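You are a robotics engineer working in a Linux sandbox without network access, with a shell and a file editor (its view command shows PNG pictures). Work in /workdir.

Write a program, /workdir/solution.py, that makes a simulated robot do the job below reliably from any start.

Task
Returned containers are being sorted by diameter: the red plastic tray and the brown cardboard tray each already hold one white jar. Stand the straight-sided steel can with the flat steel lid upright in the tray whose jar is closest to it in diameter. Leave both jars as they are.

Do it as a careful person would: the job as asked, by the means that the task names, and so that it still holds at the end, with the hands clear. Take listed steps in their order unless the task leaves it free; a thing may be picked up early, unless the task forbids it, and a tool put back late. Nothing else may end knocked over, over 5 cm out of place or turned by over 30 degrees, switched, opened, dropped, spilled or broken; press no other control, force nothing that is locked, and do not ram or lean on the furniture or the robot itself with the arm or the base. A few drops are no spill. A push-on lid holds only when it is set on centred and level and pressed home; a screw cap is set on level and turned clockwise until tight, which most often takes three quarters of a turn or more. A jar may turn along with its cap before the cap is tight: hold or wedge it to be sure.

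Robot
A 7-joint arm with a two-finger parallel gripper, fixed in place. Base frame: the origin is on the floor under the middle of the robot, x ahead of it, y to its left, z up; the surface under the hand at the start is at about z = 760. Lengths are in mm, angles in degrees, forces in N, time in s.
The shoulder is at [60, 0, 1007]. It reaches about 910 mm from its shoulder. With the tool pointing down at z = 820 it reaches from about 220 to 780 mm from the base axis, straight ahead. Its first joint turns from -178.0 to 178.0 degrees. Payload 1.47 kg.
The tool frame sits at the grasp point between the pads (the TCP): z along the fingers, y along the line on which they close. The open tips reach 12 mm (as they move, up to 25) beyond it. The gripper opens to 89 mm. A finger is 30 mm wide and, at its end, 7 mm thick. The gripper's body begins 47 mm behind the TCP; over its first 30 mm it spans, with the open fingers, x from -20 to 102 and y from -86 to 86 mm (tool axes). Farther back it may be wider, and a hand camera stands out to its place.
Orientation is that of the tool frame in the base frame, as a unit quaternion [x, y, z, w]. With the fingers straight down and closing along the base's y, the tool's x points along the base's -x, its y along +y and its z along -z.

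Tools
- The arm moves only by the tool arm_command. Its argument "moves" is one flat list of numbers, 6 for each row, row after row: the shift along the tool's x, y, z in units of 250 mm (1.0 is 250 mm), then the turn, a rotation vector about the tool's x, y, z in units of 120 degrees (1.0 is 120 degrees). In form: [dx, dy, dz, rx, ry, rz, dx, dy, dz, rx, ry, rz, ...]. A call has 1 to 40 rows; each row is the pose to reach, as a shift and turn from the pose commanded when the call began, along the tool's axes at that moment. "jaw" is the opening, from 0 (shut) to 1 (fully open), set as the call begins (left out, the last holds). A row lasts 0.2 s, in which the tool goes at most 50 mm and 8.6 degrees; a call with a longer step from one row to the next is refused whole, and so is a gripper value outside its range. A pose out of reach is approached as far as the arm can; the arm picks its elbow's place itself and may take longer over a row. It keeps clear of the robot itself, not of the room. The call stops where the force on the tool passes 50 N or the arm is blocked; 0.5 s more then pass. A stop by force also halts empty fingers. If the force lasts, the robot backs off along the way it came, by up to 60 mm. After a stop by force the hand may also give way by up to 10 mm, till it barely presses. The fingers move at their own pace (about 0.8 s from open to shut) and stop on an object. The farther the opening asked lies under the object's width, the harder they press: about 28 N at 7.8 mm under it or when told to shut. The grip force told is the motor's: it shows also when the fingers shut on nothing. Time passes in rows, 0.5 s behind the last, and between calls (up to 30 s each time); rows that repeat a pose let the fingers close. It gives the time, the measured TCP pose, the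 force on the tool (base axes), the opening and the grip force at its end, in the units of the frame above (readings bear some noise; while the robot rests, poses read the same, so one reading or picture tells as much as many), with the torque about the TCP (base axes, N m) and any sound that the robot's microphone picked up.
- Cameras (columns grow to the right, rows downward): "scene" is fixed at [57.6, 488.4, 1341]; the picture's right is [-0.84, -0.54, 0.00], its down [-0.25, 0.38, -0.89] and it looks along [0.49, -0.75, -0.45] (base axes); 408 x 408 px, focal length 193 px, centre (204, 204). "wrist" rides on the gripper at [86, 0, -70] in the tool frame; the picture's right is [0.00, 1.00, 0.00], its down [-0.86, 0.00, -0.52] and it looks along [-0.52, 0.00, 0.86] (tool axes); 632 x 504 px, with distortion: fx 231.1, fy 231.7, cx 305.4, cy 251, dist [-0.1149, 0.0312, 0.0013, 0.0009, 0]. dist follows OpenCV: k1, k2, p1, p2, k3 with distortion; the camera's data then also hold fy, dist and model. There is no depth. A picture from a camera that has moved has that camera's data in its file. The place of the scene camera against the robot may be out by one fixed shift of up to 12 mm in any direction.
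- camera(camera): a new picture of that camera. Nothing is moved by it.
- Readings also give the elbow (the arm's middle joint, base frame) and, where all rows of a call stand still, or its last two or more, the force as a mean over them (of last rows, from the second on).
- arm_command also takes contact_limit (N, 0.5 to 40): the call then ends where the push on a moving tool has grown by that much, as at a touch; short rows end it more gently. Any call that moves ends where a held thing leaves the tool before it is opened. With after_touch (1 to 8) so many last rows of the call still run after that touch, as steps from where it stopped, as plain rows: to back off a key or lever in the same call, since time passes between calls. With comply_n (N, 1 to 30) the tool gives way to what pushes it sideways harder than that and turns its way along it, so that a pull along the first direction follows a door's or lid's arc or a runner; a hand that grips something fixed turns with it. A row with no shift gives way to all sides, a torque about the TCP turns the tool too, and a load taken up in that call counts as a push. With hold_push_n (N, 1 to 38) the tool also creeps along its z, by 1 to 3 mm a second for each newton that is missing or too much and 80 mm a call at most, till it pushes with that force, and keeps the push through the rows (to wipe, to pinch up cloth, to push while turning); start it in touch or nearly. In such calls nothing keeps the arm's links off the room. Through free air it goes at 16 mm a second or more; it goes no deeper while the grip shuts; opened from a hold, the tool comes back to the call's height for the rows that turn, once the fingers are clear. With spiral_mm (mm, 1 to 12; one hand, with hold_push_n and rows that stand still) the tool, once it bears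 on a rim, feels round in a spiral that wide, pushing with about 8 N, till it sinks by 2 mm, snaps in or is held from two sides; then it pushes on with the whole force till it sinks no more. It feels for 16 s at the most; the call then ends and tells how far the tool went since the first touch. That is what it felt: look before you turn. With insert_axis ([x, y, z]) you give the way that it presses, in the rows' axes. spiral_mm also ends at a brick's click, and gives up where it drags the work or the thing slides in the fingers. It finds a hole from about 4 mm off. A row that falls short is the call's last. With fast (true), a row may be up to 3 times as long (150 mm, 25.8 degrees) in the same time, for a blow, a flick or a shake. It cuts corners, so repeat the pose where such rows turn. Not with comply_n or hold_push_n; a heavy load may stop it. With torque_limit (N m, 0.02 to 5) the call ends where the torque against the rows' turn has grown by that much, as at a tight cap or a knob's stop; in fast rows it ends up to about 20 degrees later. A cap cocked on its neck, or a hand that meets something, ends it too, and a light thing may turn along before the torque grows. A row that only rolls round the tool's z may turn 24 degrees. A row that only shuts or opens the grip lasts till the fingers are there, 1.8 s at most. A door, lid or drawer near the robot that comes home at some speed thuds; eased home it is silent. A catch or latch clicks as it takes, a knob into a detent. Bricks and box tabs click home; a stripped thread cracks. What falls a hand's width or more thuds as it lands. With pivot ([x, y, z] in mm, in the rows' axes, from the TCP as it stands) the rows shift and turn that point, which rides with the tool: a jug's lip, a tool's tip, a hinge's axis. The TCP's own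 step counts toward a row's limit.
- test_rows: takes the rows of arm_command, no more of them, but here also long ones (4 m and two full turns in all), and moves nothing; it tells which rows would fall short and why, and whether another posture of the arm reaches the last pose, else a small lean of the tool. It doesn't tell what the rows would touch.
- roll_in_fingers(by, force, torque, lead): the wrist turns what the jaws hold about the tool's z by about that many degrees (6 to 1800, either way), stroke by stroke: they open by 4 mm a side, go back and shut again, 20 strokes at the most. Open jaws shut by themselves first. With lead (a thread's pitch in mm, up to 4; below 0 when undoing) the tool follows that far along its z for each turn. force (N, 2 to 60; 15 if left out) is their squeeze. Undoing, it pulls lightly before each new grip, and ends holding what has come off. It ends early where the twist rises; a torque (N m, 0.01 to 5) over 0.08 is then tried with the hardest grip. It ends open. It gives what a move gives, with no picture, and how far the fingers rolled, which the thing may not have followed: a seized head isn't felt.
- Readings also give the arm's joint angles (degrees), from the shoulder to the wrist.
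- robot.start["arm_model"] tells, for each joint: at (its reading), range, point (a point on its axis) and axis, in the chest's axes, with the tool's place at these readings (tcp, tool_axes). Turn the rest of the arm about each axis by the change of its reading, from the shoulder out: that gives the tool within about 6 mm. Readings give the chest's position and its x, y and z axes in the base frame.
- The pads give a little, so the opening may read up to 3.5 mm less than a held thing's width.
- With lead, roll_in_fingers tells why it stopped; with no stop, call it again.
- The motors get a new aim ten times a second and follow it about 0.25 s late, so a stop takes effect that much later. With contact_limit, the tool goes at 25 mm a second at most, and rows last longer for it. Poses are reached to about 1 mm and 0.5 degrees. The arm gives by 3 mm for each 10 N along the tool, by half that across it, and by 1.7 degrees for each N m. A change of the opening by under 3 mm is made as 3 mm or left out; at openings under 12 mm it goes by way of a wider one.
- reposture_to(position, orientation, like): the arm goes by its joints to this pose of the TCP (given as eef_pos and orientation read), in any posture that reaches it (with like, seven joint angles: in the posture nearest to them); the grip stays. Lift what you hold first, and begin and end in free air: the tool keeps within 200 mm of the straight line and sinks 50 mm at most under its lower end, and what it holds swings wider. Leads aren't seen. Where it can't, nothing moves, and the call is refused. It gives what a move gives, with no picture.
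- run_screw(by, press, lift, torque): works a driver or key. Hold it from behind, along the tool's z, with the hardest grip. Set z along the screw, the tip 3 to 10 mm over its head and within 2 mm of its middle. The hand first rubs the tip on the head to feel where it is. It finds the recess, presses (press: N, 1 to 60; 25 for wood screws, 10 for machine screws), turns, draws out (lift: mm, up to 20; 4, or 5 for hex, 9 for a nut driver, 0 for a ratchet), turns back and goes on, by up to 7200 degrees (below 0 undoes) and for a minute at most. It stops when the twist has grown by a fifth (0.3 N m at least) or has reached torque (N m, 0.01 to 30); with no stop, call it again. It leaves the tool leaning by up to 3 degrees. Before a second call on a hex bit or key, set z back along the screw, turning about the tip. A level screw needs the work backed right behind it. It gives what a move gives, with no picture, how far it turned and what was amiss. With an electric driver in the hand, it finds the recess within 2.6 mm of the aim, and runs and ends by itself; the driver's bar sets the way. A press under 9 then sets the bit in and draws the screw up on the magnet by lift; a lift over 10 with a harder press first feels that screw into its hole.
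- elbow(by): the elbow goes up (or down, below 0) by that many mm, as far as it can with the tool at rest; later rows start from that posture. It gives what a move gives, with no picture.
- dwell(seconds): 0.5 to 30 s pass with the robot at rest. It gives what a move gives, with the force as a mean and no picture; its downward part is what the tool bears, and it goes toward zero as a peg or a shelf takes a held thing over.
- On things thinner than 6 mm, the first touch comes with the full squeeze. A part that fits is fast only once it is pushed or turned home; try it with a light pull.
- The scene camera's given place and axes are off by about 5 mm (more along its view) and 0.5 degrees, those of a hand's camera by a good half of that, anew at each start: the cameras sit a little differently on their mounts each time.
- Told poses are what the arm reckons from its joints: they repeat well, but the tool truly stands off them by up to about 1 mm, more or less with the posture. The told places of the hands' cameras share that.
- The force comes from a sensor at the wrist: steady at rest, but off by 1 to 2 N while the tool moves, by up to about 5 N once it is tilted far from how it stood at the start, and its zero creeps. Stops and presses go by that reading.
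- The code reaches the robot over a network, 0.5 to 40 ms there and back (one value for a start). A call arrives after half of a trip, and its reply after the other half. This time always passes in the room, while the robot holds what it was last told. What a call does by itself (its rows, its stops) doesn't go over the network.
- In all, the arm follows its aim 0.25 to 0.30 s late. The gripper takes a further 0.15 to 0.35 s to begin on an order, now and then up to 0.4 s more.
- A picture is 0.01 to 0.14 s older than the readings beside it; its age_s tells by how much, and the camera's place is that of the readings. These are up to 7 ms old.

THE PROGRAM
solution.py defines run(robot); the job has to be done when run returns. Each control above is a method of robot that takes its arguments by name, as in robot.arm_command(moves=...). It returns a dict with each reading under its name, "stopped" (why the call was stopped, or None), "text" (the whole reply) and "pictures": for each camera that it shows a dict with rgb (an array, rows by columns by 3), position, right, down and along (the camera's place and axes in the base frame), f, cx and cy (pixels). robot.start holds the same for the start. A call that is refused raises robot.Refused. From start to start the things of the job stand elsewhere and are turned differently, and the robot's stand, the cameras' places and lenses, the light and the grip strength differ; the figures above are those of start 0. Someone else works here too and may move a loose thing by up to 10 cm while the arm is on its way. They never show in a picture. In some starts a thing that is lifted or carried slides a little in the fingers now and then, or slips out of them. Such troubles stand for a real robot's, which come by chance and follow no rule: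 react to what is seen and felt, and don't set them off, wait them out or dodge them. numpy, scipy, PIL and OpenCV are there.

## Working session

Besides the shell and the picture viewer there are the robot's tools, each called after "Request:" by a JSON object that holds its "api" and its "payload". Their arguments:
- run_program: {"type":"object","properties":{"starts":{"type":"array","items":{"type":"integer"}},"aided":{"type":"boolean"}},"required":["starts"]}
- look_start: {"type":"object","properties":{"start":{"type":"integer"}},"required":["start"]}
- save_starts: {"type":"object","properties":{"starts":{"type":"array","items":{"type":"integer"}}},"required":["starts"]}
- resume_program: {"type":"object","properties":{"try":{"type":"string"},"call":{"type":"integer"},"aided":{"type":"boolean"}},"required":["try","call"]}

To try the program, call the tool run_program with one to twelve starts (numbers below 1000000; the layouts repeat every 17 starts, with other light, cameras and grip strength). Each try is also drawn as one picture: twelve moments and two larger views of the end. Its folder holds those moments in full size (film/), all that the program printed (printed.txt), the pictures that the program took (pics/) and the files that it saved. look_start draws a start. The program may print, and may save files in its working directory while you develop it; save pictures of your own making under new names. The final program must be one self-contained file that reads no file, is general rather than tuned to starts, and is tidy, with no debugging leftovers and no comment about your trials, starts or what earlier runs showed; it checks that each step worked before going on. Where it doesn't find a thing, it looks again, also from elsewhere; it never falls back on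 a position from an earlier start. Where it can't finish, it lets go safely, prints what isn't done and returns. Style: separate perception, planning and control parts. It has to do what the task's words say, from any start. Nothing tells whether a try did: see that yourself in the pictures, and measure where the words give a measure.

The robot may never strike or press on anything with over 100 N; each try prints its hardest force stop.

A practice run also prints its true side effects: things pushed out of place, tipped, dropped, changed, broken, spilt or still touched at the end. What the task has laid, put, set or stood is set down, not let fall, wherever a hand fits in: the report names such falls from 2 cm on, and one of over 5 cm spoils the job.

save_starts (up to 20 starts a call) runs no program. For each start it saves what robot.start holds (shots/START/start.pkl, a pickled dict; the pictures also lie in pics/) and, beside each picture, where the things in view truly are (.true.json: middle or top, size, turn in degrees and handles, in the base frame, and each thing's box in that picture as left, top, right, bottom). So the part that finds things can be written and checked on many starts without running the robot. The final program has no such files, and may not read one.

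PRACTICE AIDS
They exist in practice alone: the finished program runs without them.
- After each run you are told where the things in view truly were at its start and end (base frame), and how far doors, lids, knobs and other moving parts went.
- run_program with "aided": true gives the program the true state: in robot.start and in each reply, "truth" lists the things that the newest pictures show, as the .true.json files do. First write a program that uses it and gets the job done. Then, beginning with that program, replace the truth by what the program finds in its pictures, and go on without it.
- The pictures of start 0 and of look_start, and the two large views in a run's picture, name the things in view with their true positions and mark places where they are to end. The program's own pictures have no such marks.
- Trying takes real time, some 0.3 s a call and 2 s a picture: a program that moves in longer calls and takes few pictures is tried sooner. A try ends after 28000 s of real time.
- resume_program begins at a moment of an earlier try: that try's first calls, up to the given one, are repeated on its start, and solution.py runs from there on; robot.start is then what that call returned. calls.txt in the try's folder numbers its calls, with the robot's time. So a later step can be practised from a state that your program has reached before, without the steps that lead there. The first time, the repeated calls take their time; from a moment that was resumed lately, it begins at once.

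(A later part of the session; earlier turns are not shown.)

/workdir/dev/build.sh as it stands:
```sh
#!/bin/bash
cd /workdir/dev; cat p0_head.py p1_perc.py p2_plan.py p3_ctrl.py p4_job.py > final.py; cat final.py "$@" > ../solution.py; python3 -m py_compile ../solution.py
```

Request:
{"api": "run_program", "payload": {"starts": [12,11,5,9,0,7,4,6,1,10], "aided": true}}

```text
start 12: the program ran to its end; ended at 125 s after 74 calls; force stops 0; side effects: none; picture: runs/015_start12/film.png
truly, at the start (base frame, mm): spare wash pot middle [297.0, 162.0, 815.0], turned -118.0 degrees; taped weight middle [350.0, 430.0, 844.0], turned 143.0 degrees; pot lid middle [297.0, 162.0, 866.0], turned -118.0 degrees; glass sheet middle [350.0, 478.0, 772.0], turned 92.0 degrees; glass sheet middle [350.0, 470.0, 764.0], turned 92.0 degrees
truly, at the end (base frame, mm): spare wash pot middle [887.0, 165.0, 819.0], turned 132.0 degrees; card tray top [850.0, 163.0, 764.0], turned -86.0 degrees; jar lid middle [781.0, 153.0, 873.0], turned -86.0 degrees; pot lid middle [887.0, 165.0, 870.0], turned 132.0 degrees; reagent jar middle [781.0, 153.0, 820.0], turned -86.0 degrees; taped weight middle [690.0, 400.0, 836.0], turned 144.0 degrees; card tray middle [850.0, 163.0, 810.0], turned -86.0 degrees; glass sheet middle [690.0, 440.0, 764.0], turned 92.0 degrees; webbing bundle middle [690.0, -57.0, 824.0], turned 179.0 degrees; steel ruler middle [1100.0, 480.0, 811.0], turned 90.0 degrees; webbing bundle middle [801.0, -130.0, 864.0], turned 89.0 degrees; webbing bundle middle [690.0, -130.0, 864.0], turned 91.0 degrees
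CASE drop_lift 60
INJECT drop_lift
Looking again: the can slipped from the fingers.
Done: the can (73 mm) stands in the cardboard tray; jars: 90 mm in the red tray, 73 mm in the cardboard tray.

start 11: the program ran to its end; ended at 147 s after 82 calls; force stops 0; side effects: none; picture: runs/015_start11/film.png
truly, at the start (base frame, mm): spare wash pot middle [308.0, 65.0, 815.0], turned 178.0 degrees; card tray top [775.0, 81.0, 764.0], turned 93.0 degrees; pot lid middle [308.0, 65.0, 866.0], turned 178.0 degrees; jar lid middle [340.0, -200.0, 853.0], turned 90.0 degrees; webbing bundle middle [579.0, -180.0, 864.0], turned 92.0 degrees; trim jar middle [340.0, -200.0, 810.0], turned 90.0 degrees; reject tray middle [340.0, -200.0, 790.0], turned 90.0 degrees; webbing bundle middle [579.0, -180.0, 784.0], turned 90.0 degrees; webbing bundle middle [690.0, -180.0, 864.0], turned 91.0 degrees; webbing bundle middle [690.0, -107.0, 824.0], turned 179.0 degrees; webbing bundle middle [690.0, -180.0, 824.0], turned -179.0 degrees; sample crate middle [690.0, -180.0, 822.0], turned 90.0 degrees
truly, at the end (base frame, mm): spare wash pot middle [727.0, 77.0, 819.0], turned 128.0 degrees; card tray top [775.0, 81.0, 764.0], turned 93.0 degrees; pot lid middle [727.0, 77.0, 870.0], turned 128.0 degrees; jar lid middle [845.0, 90.0, 873.0], turned 93.0 degrees; card tray middle [775.0, 81.0, 810.0], turned 93.0 degrees; reagent jar middle [845.0, 90.0, 820.0], turned 93.0 degrees; taped weight middle [690.0, 350.0, 836.0], turned 144.0 degrees; webbing bundle middle [690.0, -107.0, 824.0], turned 179.0 degrees; webbing bundle middle [690.0, -180.0, 864.0], turned 91.0 degrees; webbing bundle middle [579.0, -180.0, 864.0], turned 92.0 degrees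; webbing bundle middle [690.0, -180.0, 824.0], turned -179.0 degrees; webbing bundle middle [801.0, -180.0, 864.0], turned 89.0 degrees; glass sheet middle [690.0, 390.0, 764.0], turned 92.0 degrees; sample crate middle [690.0, -180.0, 822.0], turned 90.0 degrees; webbing bundle middle [690.0, -253.0, 824.0], turned 178.0 degrees
CASE drop_tray None
INJECT drop_tray
Looking again: the can slipped from the fingers.
Done: the can (73 mm) stands in the cardboard tray; jars: 91 mm in the red tray, 72 mm in the cardboard tray.

start 5: the program ran to its end; ended at 100 s after 60 calls; force stops 0; side effects: none; picture: runs/015_start5/film.png
truly, at the start (base frame, mm): spare wash pot middle [311.0, 127.0, 815.0], turned 170.0 degrees; taped weight middle [350.0, 380.0, 844.0], turned 143.0 degrees; pot lid middle [311.0, 127.0, 866.0], turned 170.0 degrees; glass sheet middle [350.0, 428.0, 772.0], turned 92.0 degrees; glass sheet middle [350.0, 420.0, 764.0], turned 92.0 degrees; taped weight middle [690.0, 350.0, 836.0], turned 144.0 degrees; glass sheet middle [690.0, 390.0, 764.0], turned 92.0 degrees; card tray middle [715.0, 106.0, 810.0], turned 98.0 degrees; jar lid middle [784.0, 121.0, 873.0], turned 98.0 degrees; reagent jar middle [784.0, 121.0, 820.0], turned 98.0 degrees
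truly, at the end (base frame, mm): spare wash pot middle [677.0, 100.0, 819.0], turned 153.0 degrees; pot lid middle [677.0, 100.0, 870.0], turned 153.0 degrees; jar lid middle [784.0, 121.0, 873.0], turned 98.0 degrees; card tray middle [715.0, 106.0, 810.0], turned 98.0 degrees; reagent jar middle [784.0, 121.0, 820.0], turned 98.0 degrees; taped weight middle [690.0, 350.0, 836.0], turned 144.0 degrees; webbing bundle middle [690.0, -107.0, 824.0], turned 179.0 degrees; glass sheet middle [690.0, 390.0, 764.0], turned 92.0 degrees; webbing bundle middle [579.0, -180.0, 864.0], turned 92.0 degrees; webbing bundle middle [690.0, -180.0, 864.0], turned 91.0 degrees; webbing bundle middle [690.0, -180.0, 824.0], turned -179.0 degrees; taped weight middle [350.0, 380.0, 844.0], turned 143.0 degrees; sample crate middle [690.0, -180.0, 822.0], turned 90.0 degrees; webbing bundle middle [801.0, -180.0, 864.0], turned 89.0 degrees
CASE tray_late2 (0, 60, 0)
INJECT tray_late2
The cardboard tray or its jar stands elsewhere now; allowing for it.
The cardboard tray or its jar stands elsewhere now; allowing for it.
Done: the can (74 mm) stands in the cardboard tray; jars: 91 mm in the red tray, 73 mm in the cardboard tray.

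start 9: the program ran to its end; ended at 131 s after 73 calls; force stops 0; side effects: none; picture: runs/015_start9/film.png
truly, at the start (base frame, mm): spare wash pot middle [280.0, 170.0, 815.0], turned -160.0 degrees; pot lid middle [280.0, 170.0, 866.0], turned -160.0 degrees; taped weight middle [400.0, 380.0, 844.0], turned 143.0 degrees; glass sheet middle [400.0, 428.0, 772.0], turned 92.0 degrees; glass sheet middle [400.0, 420.0, 764.0], turned 92.0 degrees
truly, at the end (base frame, mm): spare wash pot middle [747.0, 97.0, 819.0], turned -147.0 degrees; card tray top [705.0, 108.0, 764.0], turned -107.0 degrees; jar lid middle [637.0, 124.0, 873.0], turned -107.0 degrees; pot lid middle [747.0, 97.0, 870.0], turned -147.0 degrees; reagent jar middle [637.0, 124.0, 820.0], turned -107.0 degrees; card tray middle [705.0, 108.0, 810.0], turned -107.0 degrees; taped weight middle [740.0, 350.0, 836.0], turned 144.0 degrees; webbing bundle middle [740.0, -107.0, 824.0], turned 179.0 degrees; glass sheet middle [740.0, 390.0, 764.0], turned 92.0 degrees; webbing bundle middle [740.0, -180.0, 864.0], turned 91.0 degrees; webbing bundle middle [629.0, -180.0, 864.0], turned 92.0 degrees; webbing bundle middle [740.0, -180.0, 824.0], turned -179.0 degrees; webbing bundle middle [851.0, -180.0, 864.0], turned 89.0 degrees; sample crate middle [740.0, -180.0, 822.0], turned 90.0 degrees; taped weight middle [400.0, 380.0, 844.0], turned 143.0 degrees
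CASE tray_late2 (50, 0, 0)
INJECT tray_late2
The cardboard tray or its jar stands elsewhere now; allowing for it.
Looking again: with this grip there is no free spot in the cardboard tray.
Done: the can (73 mm) stands in the cardboard tray; jars: 90 mm in the red tray, 73 mm in the cardboard tray.

start 0: the program ran to its end; ended at 111 s after 65 calls; force stops 0; side effects: none; picture: runs/015_start0/film.png
truly, at the start (base frame, mm): spare wash pot middle [490.0, 174.0, 815.0], turned 133.0 degrees; card tray top [746.0, 102.0, 764.0], turned 86.0 degrees; webbing bundle middle [579.0, -180.0, 864.0], turned 92.0 degrees; jar lid middle [340.0, -200.0, 853.0], turned 90.0 degrees; pot lid middle [490.0, 174.0, 866.0], turned 133.0 degrees; trim jar middle [340.0, -200.0, 810.0], turned 90.0 degrees; webbing bundle middle [579.0, -180.0, 784.0], turned 90.0 degrees; webbing bundle middle [690.0, -180.0, 864.0], turned 91.0 degrees; webbing bundle middle [690.0, -107.0, 824.0], turned 179.0 degrees; reject tray middle [340.0, -200.0, 790.0], turned 90.0 degrees; webbing bundle middle [690.0, -180.0, 824.0], turned -179.0 degrees; sample crate middle [690.0, -180.0, 822.0], turned 90.0 degrees; webbing bundle middle [690.0, -180.0, 784.0], turned 92.0 degrees; webbing bundle middle [690.0, -253.0, 824.0], turned 178.0 degrees; card tray middle [746.0, 102.0, 810.0], turned 86.0 degrees; webbing bundle middle [801.0, -180.0, 864.0], turned 89.0 degrees
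truly, at the end (base frame, mm): spare wash pot middle [704.0, 106.0, 819.0], turned 120.0 degrees; pot lid middle [704.0, 106.0, 870.0], turned 120.0 degrees; jar lid middle [816.0, 103.0, 873.0], turned 86.0 degrees; card tray middle [746.0, 102.0, 810.0], turned 86.0 degrees; reagent jar middle [816.0, 103.0, 820.0], turned 86.0 degrees; taped weight middle [690.0, 350.0, 836.0], turned 144.0 degrees; webbing bundle middle [690.0, -107.0, 824.0], turned 179.0 degrees; glass sheet middle [690.0, 390.0, 764.0], turned 92.0 degrees; webbing bundle middle [690.0, -180.0, 864.0], turned 91.0 degrees; webbing bundle middle [579.0, -180.0, 864.0], turned 92.0 degrees; webbing bundle middle [801.0, -180.0, 864.0], turned 89.0 degrees; webbing bundle middle [690.0, -180.0, 824.0], turned -179.0 degrees; sample crate middle [690.0, -180.0, 822.0], turned 90.0 degrees
CASE can_early (60, -70)
INJECT can_early
Looking again: the can is not seen where it was.
Done: the can (72 mm) stands in the cardboard tray; jars: 90 mm in the red tray, 72 mm in the cardboard tray.

start 7: the program ran to its end; ended at 89 s after 55 calls; force stops 0; side effects: none; picture: runs/015_start7/film.png
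truly, at the start (base frame, mm): spare wash pot middle [511.0, 103.0, 815.0], turned 75.0 degrees; card tray top [750.0, 65.0, 764.0], turned 90.0 degrees; jar lid middle [340.0, -200.0, 853.0], turned 90.0 degrees; webbing bundle middle [579.0, -180.0, 864.0], turned 92.0 degrees; trim jar middle [340.0, -200.0, 810.0], turned 90.0 degrees; webbing bundle middle [579.0, -180.0, 784.0], turned 90.0 degrees; reject tray middle [340.0, -200.0, 790.0], turned 90.0 degrees; pot lid middle [511.0, 103.0, 866.0], turned 75.0 degrees; webbing bundle middle [690.0, -180.0, 864.0], turned 91.0 degrees; webbing bundle middle [690.0, -107.0, 824.0], turned 179.0 degrees; webbing bundle middle [690.0, -180.0, 824.0], turned -179.0 degrees; sample crate middle [690.0, -180.0, 822.0], turned 90.0 degrees; webbing bundle middle [690.0, -253.0, 824.0], turned 178.0 degrees; webbing bundle middle [690.0, -180.0, 784.0], turned 92.0 degrees; webbing bundle middle [801.0, -180.0, 864.0], turned 89.0 degrees; webbing bundle middle [549.0, -485.0, 864.0], turned 88.0 degrees
truly, at the end (base frame, mm): spare wash pot middle [701.0, 63.0, 819.0], turned 68.0 degrees; card tray top [750.0, 65.0, 764.0], turned 90.0 degrees; pot lid middle [701.0, 63.0, 870.0], turned 68.0 degrees; jar lid middle [820.0, 70.0, 873.0], turned 90.0 degrees; card tray middle [750.0, 65.0, 810.0], turned 90.0 degrees; reagent jar middle [820.0, 70.0, 820.0], turned 90.0 degrees; webbing bundle middle [690.0, -107.0, 824.0], turned 179.0 degrees; taped weight middle [690.0, 350.0, 836.0], turned 144.0 degrees; webbing bundle middle [690.0, -180.0, 864.0], turned 91.0 degrees; webbing bundle middle [801.0, -180.0, 864.0], turned 89.0 degrees; webbing bundle middle [579.0, -180.0, 864.0], turned 92.0 degrees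; webbing bundle middle [690.0, -180.0, 824.0], turned -179.0 degrees; sample crate middle [690.0, -180.0, 822.0], turned 90.0 degrees; glass sheet middle [690.0, 390.0, 764.0], turned 92.0 degrees; webbing bundle middle [690.0, -253.0, 824.0], turned 178.0 degrees
CASE slide 14
INJECT slide
The can has slid in the fingers; allowing for it.
Done: the can (73 mm) stands in the cardboard tray; jars: 90 mm in the red tray, 72 mm in the cardboard tray.

start 4: the program ran to its end; ended at 81 s after 50 calls; force stops 0; side effects: none; picture: runs/015_start4/film.png
truly, at the start (base frame, mm): spare wash pot middle [442.0, 156.0, 815.0], turned -4.0 degrees; card tray top [638.0, 105.0, 764.0], turned 83.0 degrees; pot lid middle [442.0, 156.0, 866.0], turned -4.0 degrees; jar lid middle [708.0, 102.0, 873.0], turned 83.0 degrees; jar lid middle [340.0, -200.0, 853.0], turned 90.0 degrees; card tray middle [638.0, 105.0, 810.0], turned 83.0 degrees; webbing bundle middle [579.0, -180.0, 864.0], turned 92.0 degrees; reagent jar middle [708.0, 102.0, 820.0], turned 83.0 degrees; trim jar middle [340.0, -200.0, 810.0], turned 90.0 degrees; webbing bundle middle [690.0, -107.0, 824.0], turned 179.0 degrees; taped weight middle [350.0, 380.0, 844.0], turned 143.0 degrees; reject tray middle [340.0, -200.0, 790.0], turned 90.0 degrees; webbing bundle middle [579.0, -180.0, 784.0], turned 90.0 degrees; webbing bundle middle [690.0, -180.0, 864.0], turned 91.0 degrees; webbing bundle middle [690.0, -180.0, 824.0], turned -179.0 degrees
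truly, at the end (base frame, mm): spare wash pot middle [595.0, 111.0, 819.0], turned -35.0 degrees; pot lid middle [595.0, 111.0, 870.0], turned -35.0 degrees; jar lid middle [708.0, 102.0, 873.0], turned 83.0 degrees; card tray middle [638.0, 105.0, 810.0], turned 83.0 degrees; reagent jar middle [708.0, 102.0, 820.0], turned 83.0 degrees; taped weight middle [690.0, 350.0, 836.0], turned 144.0 degrees; taped weight middle [350.0, 380.0, 844.0], turned 143.0 degrees; webbing bundle middle [690.0, -107.0, 824.0], turned 179.0 degrees; webbing bundle middle [579.0, -180.0, 864.0], turned 92.0 degrees; glass sheet middle [690.0, 390.0, 764.0], turned 92.0 degrees; webbing bundle middle [690.0, -180.0, 864.0], turned 91.0 degrees; glass sheet middle [350.0, 420.0, 764.0], turned 92.0 degrees; glass sheet middle [350.0, 428.0, 772.0], turned 92.0 degrees; webbing bundle middle [690.0, -180.0, 824.0], turned -179.0 degrees; sample crate middle [690.0, -180.0, 822.0], turned 90.0 degrees; jar lid middle [340.0, -200.0, 853.0], turned 90.0 degrees
CASE tray_early (-60, 60, 8)
INJECT tray_early
The cardboard tray or its jar stands elsewhere now; allowing for it.
Done: the can (73 mm) stands in the cardboard tray; jars: 91 mm in the red tray, 73 mm in the cardboard tray.

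start 6: the program ran to its end; ended at 124 s after 71 calls; force stops 0; side effects: none; picture: runs/015_start6/film.png
truly, at the start (base frame, mm): spare wash pot middle [543.0, 71.0, 815.0], turned -98.0 degrees; card tray top [783.0, 130.0, 764.0], turned 87.0 degrees; jar lid middle [390.0, -200.0, 853.0], turned 90.0 degrees; webbing bundle middle [629.0, -180.0, 864.0], turned 92.0 degrees; trim jar middle [390.0, -200.0, 810.0], turned 90.0 degrees; reject tray middle [390.0, -200.0, 790.0], turned 90.0 degrees; webbing bundle middle [629.0, -180.0, 784.0], turned 90.0 degrees; pot lid middle [543.0, 71.0, 866.0], turned -98.0 degrees; webbing bundle middle [740.0, -180.0, 864.0], turned 91.0 degrees; webbing bundle middle [740.0, -180.0, 824.0], turned -179.0 degrees; webbing bundle middle [740.0, -107.0, 824.0], turned 179.0 degrees; webbing bundle middle [740.0, -253.0, 824.0], turned 178.0 degrees; sample crate middle [740.0, -180.0, 822.0], turned 90.0 degrees; webbing bundle middle [740.0, -180.0, 784.0], turned 92.0 degrees; webbing bundle middle [599.0, -485.0, 864.0], turned 88.0 degrees; webbing bundle middle [710.0, -415.0, 824.0], turned 179.0 degrees
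truly, at the end (base frame, mm): spare wash pot middle [735.0, 133.0, 819.0], turned -94.0 degrees; card tray top [783.0, 130.0, 764.0], turned 87.0 degrees; pot lid middle [735.0, 133.0, 870.0], turned -94.0 degrees; taped weight middle [740.0, 350.0, 836.0], turned 144.0 degrees; jar lid middle [853.0, 132.0, 873.0], turned 87.0 degrees; card tray middle [783.0, 130.0, 810.0], turned 87.0 degrees; glass sheet middle [740.0, 390.0, 764.0], turned 92.0 degrees; reagent jar middle [853.0, 132.0, 820.0], turned 87.0 degrees; taped weight middle [400.0, 380.0, 844.0], turned 143.0 degrees; glass sheet middle [400.0, 428.0, 772.0], turned 92.0 degrees; glass sheet middle [400.0, 420.0, 764.0], turned 92.0 degrees; webbing bundle middle [740.0, -107.0, 824.0], turned 179.0 degrees; webbing bundle middle [629.0, -180.0, 864.0], turned 92.0 degrees
CASE jar None
INJECT jar
Looking again: with this grip there is no free spot in the cardboard tray.
Done: the can (73 mm) stands in the cardboard tray; jars: 90 mm in the red tray, 72 mm in the cardboard tray.

start 1: the program ran to its end; ended at 108 s after 66 calls; force stops 0; side effects: none; picture: runs/015_start1/film.png
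truly, at the start (base frame, mm): spare wash pot middle [430.0, 49.0, 815.0], turned 96.0 degrees; pot lid middle [430.0, 49.0, 866.0], turned 96.0 degrees; taped weight middle [400.0, 330.0, 844.0], turned 143.0 degrees; glass sheet middle [400.0, 378.0, 772.0], turned 92.0 degrees; glass sheet middle [400.0, 370.0, 764.0], turned 92.0 degrees; jar lid middle [390.0, -250.0, 853.0], turned 90.0 degrees
truly, at the end (base frame, mm): spare wash pot middle [755.0, 14.0, 819.0], turned 90.0 degrees; card tray top [800.0, 15.0, 764.0], turned 90.0 degrees; pot lid middle [755.0, 14.0, 870.0], turned 90.0 degrees; jar lid middle [870.0, 20.0, 873.0], turned 90.0 degrees; card tray middle [800.0, 15.0, 810.0], turned 90.0 degrees; reagent jar middle [870.0, 20.0, 820.0], turned 90.0 degrees; webbing bundle middle [740.0, -157.0, 824.0], turned 179.0 degrees; taped weight middle [740.0, 300.0, 836.0], turned 144.0 degrees; webbing bundle middle [740.0, -230.0, 864.0], turned 91.0 degrees; webbing bundle middle [629.0, -230.0, 864.0], turned 92.0 degrees; webbing bundle middle [740.0, -230.0, 824.0], turned -179.0 degrees; webbing bundle middle [851.0, -230.0, 864.0], turned 89.0 degrees; sample crate middle [740.0, -230.0, 822.0], turned 90.0 degrees; glass sheet middle [740.0, 340.0, 764.0], turned 92.0 degrees; webbing bundle middle [740.0, -303.0, 824.0], turned 178.0 degrees; taped weight middle [400.0, 330.0, 844.0], turned 143.0 degrees
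CASE can_late (0, 25)
INJECT can_late
Looking again: the fingers did not get round the lid.
Done: the can (73 mm) stands in the cardboard tray; jars: 91 mm in the red tray, 73 mm in the cardboard tray.

start 10: the program ran to its end; ended at 162 s after 87 calls; force stops 0; side effects: none; picture: runs/015_start10/film.png
truly, at the start (base frame, mm): spare wash pot middle [324.0, -69.0, 815.0], turned 91.0 degrees; taped weight middle [350.0, 330.0, 844.0], turned 143.0 degrees; glass sheet middle [350.0, 378.0, 772.0], turned 92.0 degrees; glass sheet middle [350.0, 370.0, 764.0], turned 92.0 degrees; taped weight middle [690.0, 300.0, 836.0], turned 144.0 degrees; glass sheet middle [690.0, 340.0, 764.0], turned 92.0 degrees; pot lid middle [324.0, -69.0, 866.0], turned 91.0 degrees
truly, at the end (base frame, mm): spare wash pot middle [742.0, 69.0, 819.0], turned 24.0 degrees; card tray top [784.0, 74.0, 764.0], turned 99.0 degrees; pot lid middle [742.0, 69.0, 870.0], turned 24.0 degrees; jar lid middle [852.0, 90.0, 873.0], turned 99.0 degrees; card tray middle [784.0, 74.0, 810.0], turned 99.0 degrees; taped weight middle [690.0, 300.0, 836.0], turned 144.0 degrees; reagent jar middle [852.0, 90.0, 820.0], turned 99.0 degrees; glass sheet middle [690.0, 340.0, 764.0], turned 92.0 degrees; webbing bundle middle [690.0, -157.0, 824.0], turned 179.0 degrees; webbing bundle middle [690.0, -230.0, 864.0], turned 91.0 degrees; webbing bundle middle [579.0, -230.0, 864.0], turned 92.0 degrees; webbing bundle middle [801.0, -230.0, 864.0], turned 89.0 degrees; webbing bundle middle [690.0, -230.0, 824.0], turned -179.0 degrees; sample crate middle [690.0, -230.0, 822.0], turned 90.0 degrees; taped weight middle [350.0, 330.0, 844.0], turned 143.0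 degrees
CASE drop_carry 0.6
INJECT drop_carry
Looking again: the can slipped from the fingers.
Done: the can (74 mm) stands in the cardboard tray; jars: 92 mm in the red tray, 72 mm in the cardboard tray.
```

```bash
cd /workdir/dev && ./build.sh && md5sum /workdir/solution.py final_checked.py && grep -c -E "INJECT|CASES|STARTS" /workdir/solution.py; python3 -c "print([s%17 for s in [700,701,702,703,704,705,706,707,708,709,710,711]])"
```

```text
48fb4632a1feb88e7df75f6744ae6f44  /workdir/solution.py
48fb4632a1feb88e7df75f6744ae6f44  final_checked.py
0
[3, 4, 5, 6, 7, 8, 9, 10, 11, 12, 13, 14]
```

Request:
{"api": "run_program", "payload": {"starts": [700,8501,23456,61002,111111,246810,389017,424242,555557,678901,850000,912345], "aided": false}}

```text
start 700: the program ran to its end; ended at 84 s after 48 calls; force stops 0; side effects: none; picture: runs/016_start700/film.png
truly, at the start (base frame, mm): spare wash pot middle [329.0, 116.0, 815.0], turned -72.0 degrees; jar lid middle [390.0, -200.0, 853.0], turned 90.0 degrees; webbing bundle middle [629.0, -180.0, 864.0], turned 92.0 degrees; trim jar middle [390.0, -200.0, 810.0], turned 90.0 degrees; reject tray middle [390.0, -200.0, 790.0], turned 90.0 degrees; webbing bundle middle [629.0, -180.0, 784.0], turned 90.0 degrees; webbing bundle middle [740.0, -180.0, 864.0], turned 91.0 degrees; webbing bundle middle [740.0, -180.0, 824.0], turned -179.0 degrees; webbing bundle middle [740.0, -253.0, 824.0], turned 178.0 degrees; sample crate middle [740.0, -180.0, 822.0], turned 90.0 degrees; webbing bundle middle [740.0, -107.0, 824.0], turned 179.0 degrees; webbing bundle middle [599.0, -485.0, 864.0], turned 88.0 degrees; webbing bundle middle [710.0, -415.0, 824.0], turned 179.0 degrees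; webbing bundle middle [599.0, -485.0, 784.0], turned 92.0 degrees; webbing bundle middle [710.0, -485.0, 864.0], turned 91.0 degrees; webbing bundle middle [851.0, -180.0, 864.0], turned 89.0 degrees
truly, at the end (base frame, mm): spare wash pot middle [876.0, 100.0, 819.0], turned -178.0 degrees; card tray top [837.0, 108.0, 764.0], turned -104.0 degrees; jar lid middle [768.0, 120.0, 873.0], turned -104.0 degrees; pot lid middle [876.0, 100.0, 870.0], turned -178.0 degrees; taped weight middle [740.0, 350.0, 836.0], turned 144.0 degrees; reagent jar middle [768.0, 120.0, 820.0], turned -104.0 degrees; card tray middle [837.0, 108.0, 810.0], turned -104.0 degrees; glass sheet middle [740.0, 390.0, 764.0], turned 92.0 degrees; webbing bundle middle [740.0, -107.0, 824.0], turned 179.0 degrees; steel ruler middle [1150.0, 430.0, 811.0], turned 90.0 degrees; webbing bundle middle [851.0, -180.0, 864.0], turned 89.0 degrees; webbing bundle middle [740.0, -180.0, 864.0], turned 91.0 degrees
Done: the can (73 mm) stands in the cardboard tray; jars: 90 mm in the red tray, 72 mm in the cardboard tray.

start 8501: the program ran to its end; ended at 78 s after 48 calls; force stops 0; side effects: none; picture: runs/016_start8501/film.png
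truly, at the start (base frame, mm): spare wash pot middle [430.0, 49.0, 815.0], turned 96.0 degrees; card tray top [800.0, 15.0, 764.0], turned 90.0 degrees; pot lid middle [430.0, 49.0, 866.0], turned 96.0 degrees; jar lid middle [390.0, -250.0, 853.0], turned 90.0 degrees; webbing bundle middle [629.0, -230.0, 864.0], turned 92.0 degrees; trim jar middle [390.0, -250.0, 810.0], turned 90.0 degrees; reject tray middle [390.0, -250.0, 790.0], turned 90.0 degrees; webbing bundle middle [629.0, -230.0, 784.0], turned 90.0 degrees; webbing bundle middle [740.0, -157.0, 824.0], turned 179.0 degrees; webbing bundle middle [740.0, -230.0, 864.0], turned 91.0 degrees; webbing bundle middle [740.0, -230.0, 824.0], turned -179.0 degrees; sample crate middle [740.0, -230.0, 822.0], turned 90.0 degrees; webbing bundle middle [740.0, -230.0, 784.0], turned 92.0 degrees; card tray middle [800.0, 15.0, 810.0], turned 90.0 degrees; webbing bundle middle [740.0, -303.0, 824.0], turned 178.0 degrees; taped weight middle [400.0, 330.0, 844.0], turned 143.0 degrees
truly, at the end (base frame, mm): spare wash pot middle [750.0, 15.0, 819.0], turned 90.0 degrees; card tray top [800.0, 15.0, 764.0], turned 90.0 degrees; pot lid middle [750.0, 15.0, 870.0], turned 90.0 degrees; jar lid middle [870.0, 20.0, 873.0], turned 90.0 degrees; card tray middle [800.0, 15.0, 810.0], turned 90.0 degrees; reagent jar middle [870.0, 20.0, 820.0], turned 90.0 degrees; webbing bundle middle [740.0, -157.0, 824.0], turned 179.0 degrees; taped weight middle [740.0, 300.0, 836.0], turned 144.0 degrees; webbing bundle middle [740.0, -230.0, 864.0], turned 91.0 degrees; webbing bundle middle [629.0, -230.0, 864.0], turned 92.0 degrees; webbing bundle middle [740.0, -230.0, 824.0], turned -179.0 degrees; webbing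 bundle middle [851.0, -230.0, 864.0], turned 89.0 degrees; sample crate middle [740.0, -230.0, 822.0], turned 90.0 degrees; glass sheet middle [740.0, 340.0, 764.0], turned 92.0 degrees; webbing bundle middle [629.0, -230.0, 784.0], turned 90.0 degrees; webbing bundle middle [740.0, -303.0, 824.0], turned 178.0 degrees
Done: the can (72 mm) stands in the cardboard tray; jars: 90 mm in the red tray, 73 mm in the cardboard tray.

start 23456: the program ran to its end; ended at 88 s after 48 calls; force stops 0; side effects: none; picture: runs/016_start23456/film.png
truly, at the start (base frame, mm): spare wash pot middle [302.0, 73.0, 815.0], turned 167.0 degrees; pot lid middle [302.0, 73.0, 866.0], turned 167.0 degrees; webbing bundle middle [579.0, -230.0, 864.0], turned 92.0 degrees; jar lid middle [340.0, -250.0, 853.0], turned 90.0 degrees; trim jar middle [340.0, -250.0, 810.0], turned 90.0 degrees; webbing bundle middle [579.0, -230.0, 784.0], turned 90.0 degrees; jar lid middle [709.0, 70.0, 873.0], turned -89.0 degrees; webbing bundle middle [690.0, -157.0, 824.0], turned 179.0 degrees; webbing bundle middle [690.0, -230.0, 864.0], turned 91.0 degrees; reject tray middle [340.0, -250.0, 790.0], turned 90.0 degrees; webbing bundle middle [690.0, -230.0, 824.0], turned -179.0 degrees; reagent jar middle [709.0, 70.0, 820.0], turned -89.0 degrees; sample crate middle [690.0, -230.0, 822.0], turned 90.0 degrees; webbing bundle middle [690.0, -230.0, 784.0], turned 92.0 degrees; webbing bundle middle [690.0, -303.0, 824.0], turned 178.0 degrees; webbing bundle middle [801.0, -230.0, 864.0], turned 89.0 degrees
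truly, at the end (base frame, mm): spare wash pot middle [833.0, 78.0, 819.0], turned 47.0 degrees; card tray top [779.0, 76.0, 764.0], turned -89.0 degrees; jar lid middle [709.0, 70.0, 873.0], turned -89.0 degrees; pot lid middle [833.0, 78.0, 870.0], turned 47.0 degrees; taped weight middle [690.0, 300.0, 836.0], turned 144.0 degrees; reagent jar middle [709.0, 70.0, 820.0], turned -89.0 degrees; card tray middle [779.0, 76.0, 810.0], turned -89.0 degrees; glass sheet middle [690.0, 340.0, 764.0], turned 92.0 degrees; webbing bundle middle [690.0, -157.0, 824.0], turned 179.0 degrees; taped weight middle [350.0, 330.0, 844.0], turned 143.0 degrees
Done: the can (73 mm) stands in the cardboard tray; jars: 93 mm in the red tray, 73 mm in the cardboard tray.

start 61002: the program ran to its end; ended at 78 s after 47 calls; force stops 0; side effects: none; picture: runs/016_start61002/film.png
truly, at the start (base frame, mm): spare wash pot middle [543.0, 71.0, 815.0], turned -98.0 degrees; card tray top [783.0, 130.0, 764.0], turned 87.0 degrees; taped weight middle [400.0, 380.0, 844.0], turned 143.0 degrees; glass sheet middle [400.0, 428.0, 772.0], turned 92.0 degrees; glass sheet middle [400.0, 420.0, 764.0], turned 92.0 degrees; pot lid middle [543.0, 71.0, 866.0], turned -98.0 degrees
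truly, at the end (base frame, mm): spare wash pot middle [735.0, 131.0, 819.0], turned -95.0 degrees; card tray top [783.0, 130.0, 764.0], turned 87.0 degrees; pot lid middle [735.0, 131.0, 870.0], turned -95.0 degrees; taped weight middle [740.0, 350.0, 836.0], turned 144.0 degrees; jar lid middle [853.0, 132.0, 873.0], turned 87.0 degrees; card tray middle [783.0, 130.0, 810.0], turned 87.0 degrees; glass sheet middle [740.0, 390.0, 764.0], turned 92.0 degrees; reagent jar middle [853.0, 132.0, 820.0], turned 87.0 degrees; taped weight middle [400.0, 380.0, 844.0], turned 143.0 degrees; glass sheet middle [400.0, 428.0, 772.0], turned 92.0 degrees; glass sheet middle [400.0, 420.0, 764.0], turned 92.0 degrees; webbing bundle middle [740.0, -107.0, 824.0], turned 179.0 degrees; webbing bundle middle [629.0, -180.0, 864.0], turned 92.0 degrees
Done: the can (73 mm) stands in the cardboard tray; jars: 90 mm in the red tray, 72 mm in the cardboard tray.

start 111111: the program ran to its end; ended at 82 s after 46 calls; force stops 0; side effects: none; picture: runs/016_start111111/film.png
truly, at the start (base frame, mm): spare wash pot middle [508.0, 53.0, 815.0], turned 175.0 degrees; card tray top [750.0, 15.0, 764.0], turned 90.0 degrees; taped weight middle [350.0, 330.0, 844.0], turned 143.0 degrees; pot lid middle [508.0, 53.0, 866.0], turned 175.0 degrees; glass sheet middle [350.0, 378.0, 772.0], turned 92.0 degrees; glass sheet middle [350.0, 370.0, 764.0], turned 92.0 degrees; taped weight middle [690.0, 300.0, 836.0], turned 144.0 degrees
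truly, at the end (base frame, mm): spare wash pot middle [711.0, 14.0, 819.0], turned 169.0 degrees; card tray top [750.0, 15.0, 764.0], turned 90.0 degrees; pot lid middle [711.0, 14.0, 870.0], turned 169.0 degrees; jar lid middle [820.0, 20.0, 873.0], turned 90.0 degrees; card tray middle [750.0, 15.0, 810.0], turned 90.0 degrees; reagent jar middle [820.0, 20.0, 820.0], turned 90.0 degrees; webbing bundle middle [690.0, -157.0, 824.0], turned 179.0 degrees; taped weight middle [690.0, 300.0, 836.0], turned 144.0 degrees; webbing bundle middle [690.0, -230.0, 864.0], turned 91.0 degrees; webbing bundle middle [579.0, -230.0, 864.0], turned 92.0 degrees; webbing bundle middle [690.0, -230.0, 824.0], turned -179.0 degrees; webbing bundle middle [801.0, -230.0, 864.0], turned 89.0 degrees; sample crate middle [690.0, -230.0, 822.0], turned 90.0 degrees; glass sheet middle [690.0, 340.0, 764.0], turned 92.0 degrees; webbing bundle middle [690.0, -303.0, 824.0], turned 178.0 degrees
Done: the can (73 mm) stands in the cardboard tray; jars: 91 mm in the red tray, 73 mm in the cardboard tray.

start 246810: the program ran to its end; ended at 86 s after 51 calls; force stops 0; side effects: none; picture: runs/016_start246810/film.png
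truly, at the start (base frame, mm): spare wash pot middle [442.0, 156.0, 815.0], turned -4.0 degrees; card tray top [638.0, 105.0, 764.0], turned 83.0 degrees; taped weight middle [350.0, 380.0, 844.0], turned 143.0 degrees; pot lid middle [442.0, 156.0, 866.0], turned -4.0 degrees; glass sheet middle [350.0, 428.0, 772.0], turned 92.0 degrees; glass sheet middle [350.0, 420.0, 764.0], turned 92.0 degrees; taped weight middle [690.0, 350.0, 836.0], turned 144.0 degrees; glass sheet middle [690.0, 390.0, 764.0], turned 92.0 degrees; card tray middle [638.0, 105.0, 810.0], turned 83.0 degrees; jar lid middle [708.0, 102.0, 873.0], turned 83.0 degrees; reagent jar middle [708.0, 102.0, 820.0], turned 83.0 degrees
truly, at the end (base frame, mm): spare wash pot middle [598.0, 108.0, 819.0], turned -35.0 degrees; pot lid middle [598.0, 108.0, 870.0], turned -35.0 degrees; jar lid middle [708.0, 102.0, 873.0], turned 83.0 degrees; card tray middle [638.0, 105.0, 810.0], turned 83.0 degrees; reagent jar middle [708.0, 102.0, 820.0], turned 83.0 degrees; taped weight middle [690.0, 350.0, 836.0], turned 144.0 degrees; taped weight middle [350.0, 380.0, 844.0], turned 143.0 degrees; webbing bundle middle [690.0, -107.0, 824.0], turned 179.0 degrees; webbing bundle middle [579.0, -180.0, 864.0], turned 92.0 degrees; glass sheet middle [690.0, 390.0, 764.0], turned 92.0 degrees; webbing bundle middle [690.0, -180.0, 864.0], turned 91.0 degrees; webbing bundle middle [690.0, -180.0, 824.0], turned -179.0 degrees; glass sheet middle [350.0, 420.0, 764.0], turned 92.0 degrees; glass sheet middle [350.0, 428.0, 772.0], turned 92.0 degrees; sample crate middle [690.0, -180.0, 822.0], turned 90.0 degrees; jar lid middle [340.0, -200.0, 853.0], turned 90.0 degrees
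Done: the can (73 mm) stands in the cardboard tray; jars: 91 mm in the red tray, 73 mm in the cardboard tray.

start 389017: the program ran to its end; ended at 76 s after 47 calls; force stops 0; side effects: none; picture: runs/016_start389017/film.png
truly, at the start (base frame, mm): spare wash pot middle [543.0, 71.0, 815.0], turned -98.0 degrees; pot lid middle [543.0, 71.0, 866.0], turned -98.0 degrees; taped weight middle [400.0, 380.0, 844.0], turned 143.0 degrees; glass sheet middle [400.0, 428.0, 772.0], turned 92.0 degrees; glass sheet middle [400.0, 420.0, 764.0], turned 92.0 degrees; taped weight middle [740.0, 350.0, 836.0], turned 144.0 degrees; jar lid middle [390.0, -200.0, 853.0], turned 90.0 degrees; card tray middle [783.0, 130.0, 810.0], turned 87.0 degrees
truly, at the end (base frame, mm): spare wash pot middle [734.0, 132.0, 819.0], turned -95.0 degrees; card tray top [783.0, 130.0, 764.0], turned 87.0 degrees; pot lid middle [734.0, 132.0, 870.0], turned -95.0 degrees; taped weight middle [740.0, 350.0, 836.0], turned 144.0 degrees; jar lid middle [853.0, 132.0, 873.0], turned 87.0 degrees; card tray middle [783.0, 130.0, 810.0], turned 87.0 degrees; glass sheet middle [740.0, 390.0, 764.0], turned 92.0 degrees; reagent jar middle [853.0, 132.0, 820.0], turned 87.0 degrees; taped weight middle [400.0, 380.0, 844.0], turned 143.0 degrees; glass sheet middle [400.0, 428.0, 772.0], turned 92.0 degrees; glass sheet middle [400.0, 420.0, 764.0], turned 92.0 degrees; webbing bundle middle [740.0, -107.0, 824.0], turned 179.0 degrees; webbing bundle middle [629.0, -180.0, 864.0], turned 92.0 degrees
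Done: the can (72 mm) stands in the cardboard tray; jars: 91 mm in the red tray, 73 mm in the cardboard tray.

start 424242: the program ran to its end; ended at 81 s after 50 calls; force stops 0; side effects: none; picture: runs/016_start424242/film.png
truly, at the start (base frame, mm): spare wash pot middle [511.0, 103.0, 815.0], turned 75.0 degrees; card tray top [750.0, 65.0, 764.0], turned 90.0 degrees; webbing bundle middle [579.0, -180.0, 864.0], turned 92.0 degrees; jar lid middle [340.0, -200.0, 853.0], turned 90.0 degrees; pot lid middle [511.0, 103.0, 866.0], turned 75.0 degrees; trim jar middle [340.0, -200.0, 810.0], turned 90.0 degrees; webbing bundle middle [579.0, -180.0, 784.0], turned 90.0 degrees; webbing bundle middle [690.0, -180.0, 864.0], turned 91.0 degrees; reject tray middle [340.0, -200.0, 790.0], turned 90.0 degrees; webbing bundle middle [690.0, -107.0, 824.0], turned 179.0 degrees; webbing bundle middle [690.0, -180.0, 824.0], turned -179.0 degrees; sample crate middle [690.0, -180.0, 822.0], turned 90.0 degrees; webbing bundle middle [690.0, -253.0, 824.0], turned 178.0 degrees; webbing bundle middle [690.0, -180.0, 784.0], turned 92.0 degrees; webbing bundle middle [801.0, -180.0, 864.0], turned 89.0 degrees; card tray middle [750.0, 65.0, 810.0], turned 90.0 degrees
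truly, at the end (base frame, mm): spare wash pot middle [703.0, 61.0, 819.0], turned 67.0 degrees; card tray top [750.0, 65.0, 764.0], turned 90.0 degrees; pot lid middle [703.0, 61.0, 870.0], turned 67.0 degrees; jar lid middle [820.0, 70.0, 873.0], turned 90.0 degrees; card tray middle [750.0, 65.0, 810.0], turned 90.0 degrees; reagent jar middle [820.0, 70.0, 820.0], turned 90.0 degrees; webbing bundle middle [690.0, -107.0, 824.0], turned 179.0 degrees; taped weight middle [690.0, 350.0, 836.0], turned 144.0 degrees; webbing bundle middle [690.0, -180.0, 864.0], turned 91.0 degrees; webbing bundle middle [579.0, -180.0, 864.0], turned 92.0 degrees; webbing bundle middle [690.0, -180.0, 824.0], turned -179.0 degrees; webbing bundle middle [801.0, -180.0, 864.0], turned 89.0 degrees; sample crate middle [690.0, -180.0, 822.0], turned 90.0 degrees; glass sheet middle [690.0, 390.0, 764.0], turned 92.0 degrees; webbing bundle middle [690.0, -253.0, 824.0], turned 178.0 degrees
Done: the can (73 mm) stands in the cardboard tray; jars: 91 mm in the red tray, 73 mm in the cardboard tray.

start 555557: the program ran to its end; ended at 100 s after 48 calls; force stops 0; side effects: none; picture: runs/016_start555557/film.png
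truly, at the start (base frame, mm): spare wash pot middle [270.0, -46.0, 815.0], turned -62.0 degrees; card tray top [750.0, 15.0, 764.0], turned 90.0 degrees; pot lid middle [270.0, -46.0, 866.0], turned -62.0 degrees; webbing bundle middle [579.0, -230.0, 864.0], turned 92.0 degrees; jar lid middle [340.0, -250.0, 853.0], turned 90.0 degrees; trim jar middle [340.0, -250.0, 810.0], turned 90.0 degrees; webbing bundle middle [579.0, -230.0, 784.0], turned 90.0 degrees; webbing bundle middle [690.0, -157.0, 824.0], turned 179.0 degrees; reject tray middle [340.0, -250.0, 790.0], turned 90.0 degrees; webbing bundle middle [690.0, -230.0, 864.0], turned 91.0 degrees; webbing bundle middle [690.0, -230.0, 824.0], turned -179.0 degrees; card tray middle [750.0, 15.0, 810.0], turned 90.0 degrees; sample crate middle [690.0, -230.0, 822.0], turned 90.0 degrees; webbing bundle middle [690.0, -230.0, 784.0], turned 92.0 degrees; jar lid middle [820.0, 20.0, 873.0], turned 90.0 degrees; taped weight middle [350.0, 330.0, 844.0], turned 143.0 degrees
truly, at the end (base frame, mm): spare wash pot middle [713.0, 16.0, 819.0], turned 72.0 degrees; pot lid middle [713.0, 16.0, 870.0], turned 72.0 degrees; jar lid middle [820.0, 20.0, 873.0], turned 90.0 degrees; card tray middle [750.0, 15.0, 810.0], turned 90.0 degrees; reagent jar middle [820.0, 20.0, 820.0], turned 90.0 degrees; webbing bundle middle [690.0, -157.0, 824.0], turned 179.0 degrees; taped weight middle [690.0, 300.0, 836.0], turned 144.0 degrees; webbing bundle middle [690.0, -230.0, 864.0], turned 91.0 degrees; webbing bundle middle [579.0, -230.0, 864.0], turned 92.0 degrees; webbing bundle middle [690.0, -230.0, 824.0], turned -179.0 degrees; webbing bundle middle [801.0, -230.0, 864.0], turned 89.0 degrees;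 glass sheet middle [690.0, 340.0, 764.0], turned 92.0 degrees; sample crate middle [690.0, -230.0, 822.0], turned 90.0 degrees; webbing bundle middle [690.0, -303.0, 824.0], turned 178.0 degrees
Done: the can (73 mm) stands in the cardboard tray; jars: 92 mm in the red tray, 73 mm in the cardboard tray.

start 678901: the program ran to its end; ended at 76 s after 48 calls; force stops 0; side effects: none; picture: runs/016_start678901/film.png
truly, at the start (base frame, mm): spare wash pot middle [543.0, 71.0, 815.0], turned -98.0 degrees; card tray top [783.0, 130.0, 764.0], turned 87.0 degrees; jar lid middle [390.0, -200.0, 853.0], turned 90.0 degrees; trim jar middle [390.0, -200.0, 810.0], turned 90.0 degrees; reject tray middle [390.0, -200.0, 790.0], turned 90.0 degrees; webbing bundle middle [629.0, -180.0, 864.0], turned 92.0 degrees; webbing bundle middle [629.0, -180.0, 784.0], turned 90.0 degrees; pot lid middle [543.0, 71.0, 866.0], turned -98.0 degrees; webbing bundle middle [740.0, -180.0, 864.0], turned 91.0 degrees; webbing bundle middle [599.0, -485.0, 864.0], turned 88.0 degrees; webbing bundle middle [740.0, -180.0, 824.0], turned -179.0 degrees; webbing bundle middle [740.0, -253.0, 824.0], turned 178.0 degrees; webbing bundle middle [740.0, -107.0, 824.0], turned 179.0 degrees; sample crate middle [740.0, -180.0, 822.0], turned 90.0 degrees; webbing bundle middle [599.0, -485.0, 784.0], turned 92.0 degrees; webbing bundle middle [710.0, -415.0, 824.0], turned 179.0 degrees
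truly, at the end (base frame, mm): spare wash pot middle [736.0, 134.0, 819.0], turned -94.0 degrees; pot lid middle [736.0, 134.0, 870.0], turned -94.0 degrees; taped weight middle [740.0, 350.0, 836.0], turned 144.0 degrees; jar lid middle [853.0, 132.0, 873.0], turned 87.0 degrees; card tray middle [783.0, 130.0, 810.0], turned 87.0 degrees; glass sheet middle [740.0, 390.0, 764.0], turned 92.0 degrees; taped weight middle [400.0, 380.0, 844.0], turned 143.0 degrees; reagent jar middle [853.0, 132.0, 820.0], turned 87.0 degrees; glass sheet middle [400.0, 428.0, 772.0], turned 92.0 degrees; glass sheet middle [400.0, 420.0, 764.0], turned 92.0 degrees; webbing bundle middle [740.0, -107.0, 824.0], turned 179.0 degrees; webbing bundle middle [629.0, -180.0, 864.0], turned 92.0 degrees
Done: the can (73 mm) stands in the cardboard tray; jars: 91 mm in the red tray, 73 mm in the cardboard tray.

start 850000: the program ran to its end; ended at 86 s after 51 calls; force stops 0; side effects: none; picture: runs/016_start850000/film.png
truly, at the start (base frame, mm): spare wash pot middle [490.0, 174.0, 815.0], turned 133.0 degrees; taped weight middle [350.0, 380.0, 844.0], turned 143.0 degrees; glass sheet middle [350.0, 428.0, 772.0], turned 92.0 degrees; glass sheet middle [350.0, 420.0, 764.0], turned 92.0 degrees; pot lid middle [490.0, 174.0, 866.0], turned 133.0 degrees
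truly, at the end (base frame, mm): spare wash pot middle [699.0, 106.0, 819.0], turned 121.0 degrees; pot lid middle [699.0, 106.0, 870.0], turned 121.0 degrees; jar lid middle [816.0, 103.0, 873.0], turned 86.0 degrees; card tray middle [746.0, 102.0, 810.0], turned 86.0 degrees; reagent jar middle [816.0, 103.0, 820.0], turned 86.0 degrees; taped weight middle [690.0, 350.0, 836.0], turned 144.0 degrees; webbing bundle middle [690.0, -107.0, 824.0], turned 179.0 degrees; glass sheet middle [690.0, 390.0, 764.0], turned 92.0 degrees; webbing bundle middle [690.0, -180.0, 864.0], turned 91.0 degrees; webbing bundle middle [579.0, -180.0, 864.0], turned 92.0 degrees; webbing bundle middle [801.0, -180.0, 864.0], turned 89.0 degrees; webbing bundle middle [690.0, -180.0, 824.0], turned -179.0 degrees; sample crate middle [690.0, -180.0, 822.0], turned 90.0 degrees
Done: the can (72 mm) stands in the cardboard tray; jars: 91 mm in the red tray, 72 mm in the cardboard tray.

start 912345: the program ran to its end; ended at 79 s after 48 calls; force stops 0; side effects: none; picture: runs/016_start912345/film.png
truly, at the start (base frame, mm): spare wash pot middle [543.0, 71.0, 815.0], turned -98.0 degrees; pot lid middle [543.0, 71.0, 866.0], turned -98.0 degrees; taped weight middle [400.0, 380.0, 844.0], turned 143.0 degrees; glass sheet middle [400.0, 428.0, 772.0], turned 92.0 degrees; glass sheet middle [400.0, 420.0, 764.0], turned 92.0 degrees; jar lid middle [390.0, -200.0, 853.0], turned 90.0 degrees; taped weight middle [740.0, 350.0, 836.0], turned 144.0 degrees; trim jar middle [390.0, -200.0, 810.0], turned 90.0 degrees
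truly, at the end (base frame, mm): spare wash pot middle [733.0, 134.0, 819.0], turned -95.0 degrees; card tray top [783.0, 130.0, 764.0], turned 87.0 degrees; pot lid middle [733.0, 134.0, 870.0], turned -95.0 degrees; taped weight middle [740.0, 350.0, 836.0], turned 144.0 degrees; jar lid middle [853.0, 131.0, 873.0], turned 87.0 degrees; card tray middle [783.0, 130.0, 810.0], turned 87.0 degrees; glass sheet middle [740.0, 390.0, 764.0], turned 92.0 degrees; taped weight middle [400.0, 380.0, 844.0], turned 143.0 degrees; reagent jar middle [853.0, 131.0, 820.0], turned 87.0 degrees; glass sheet middle [400.0, 428.0, 772.0], turned 92.0 degrees; glass sheet middle [400.0, 420.0, 764.0], turned 92.0 degrees; webbing bundle middle [740.0, -107.0, 824.0], turned 179.0 degrees; webbing bundle middle [629.0, -180.0, 864.0], turned 92.0 degrees
Done: the can (73 mm) stands in the cardboard tray; jars: 91 mm in the red tray, 73 mm in the cardboard tray.
```

View /workdir/runs/016_start912345/film.png

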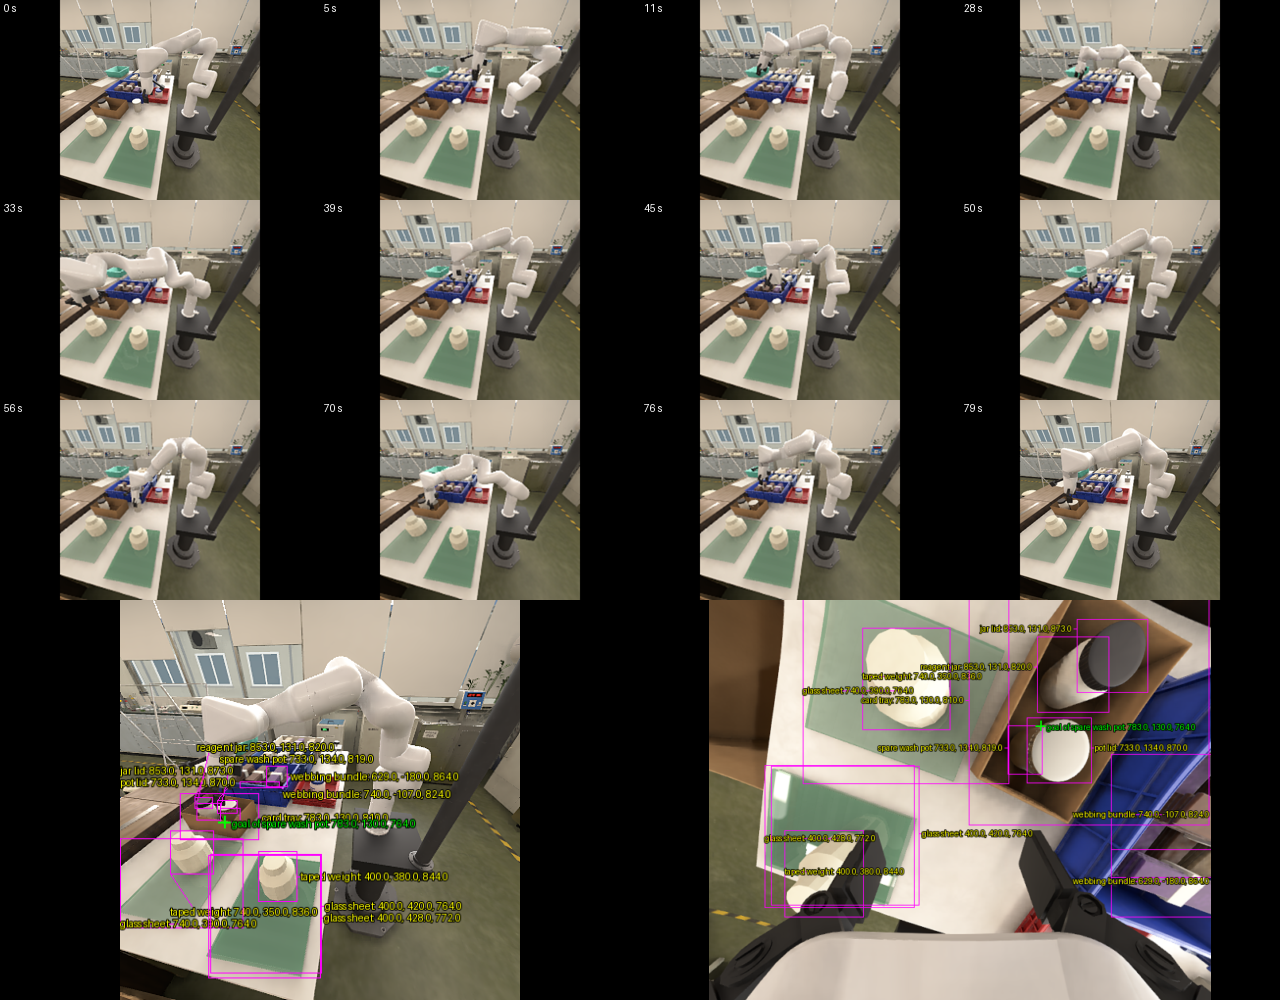

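```bash
md5sum /workdir/solution.py
```

```text
48fb4632a1feb88e7df75f6744ae6f44  /workdir/solution.py
```

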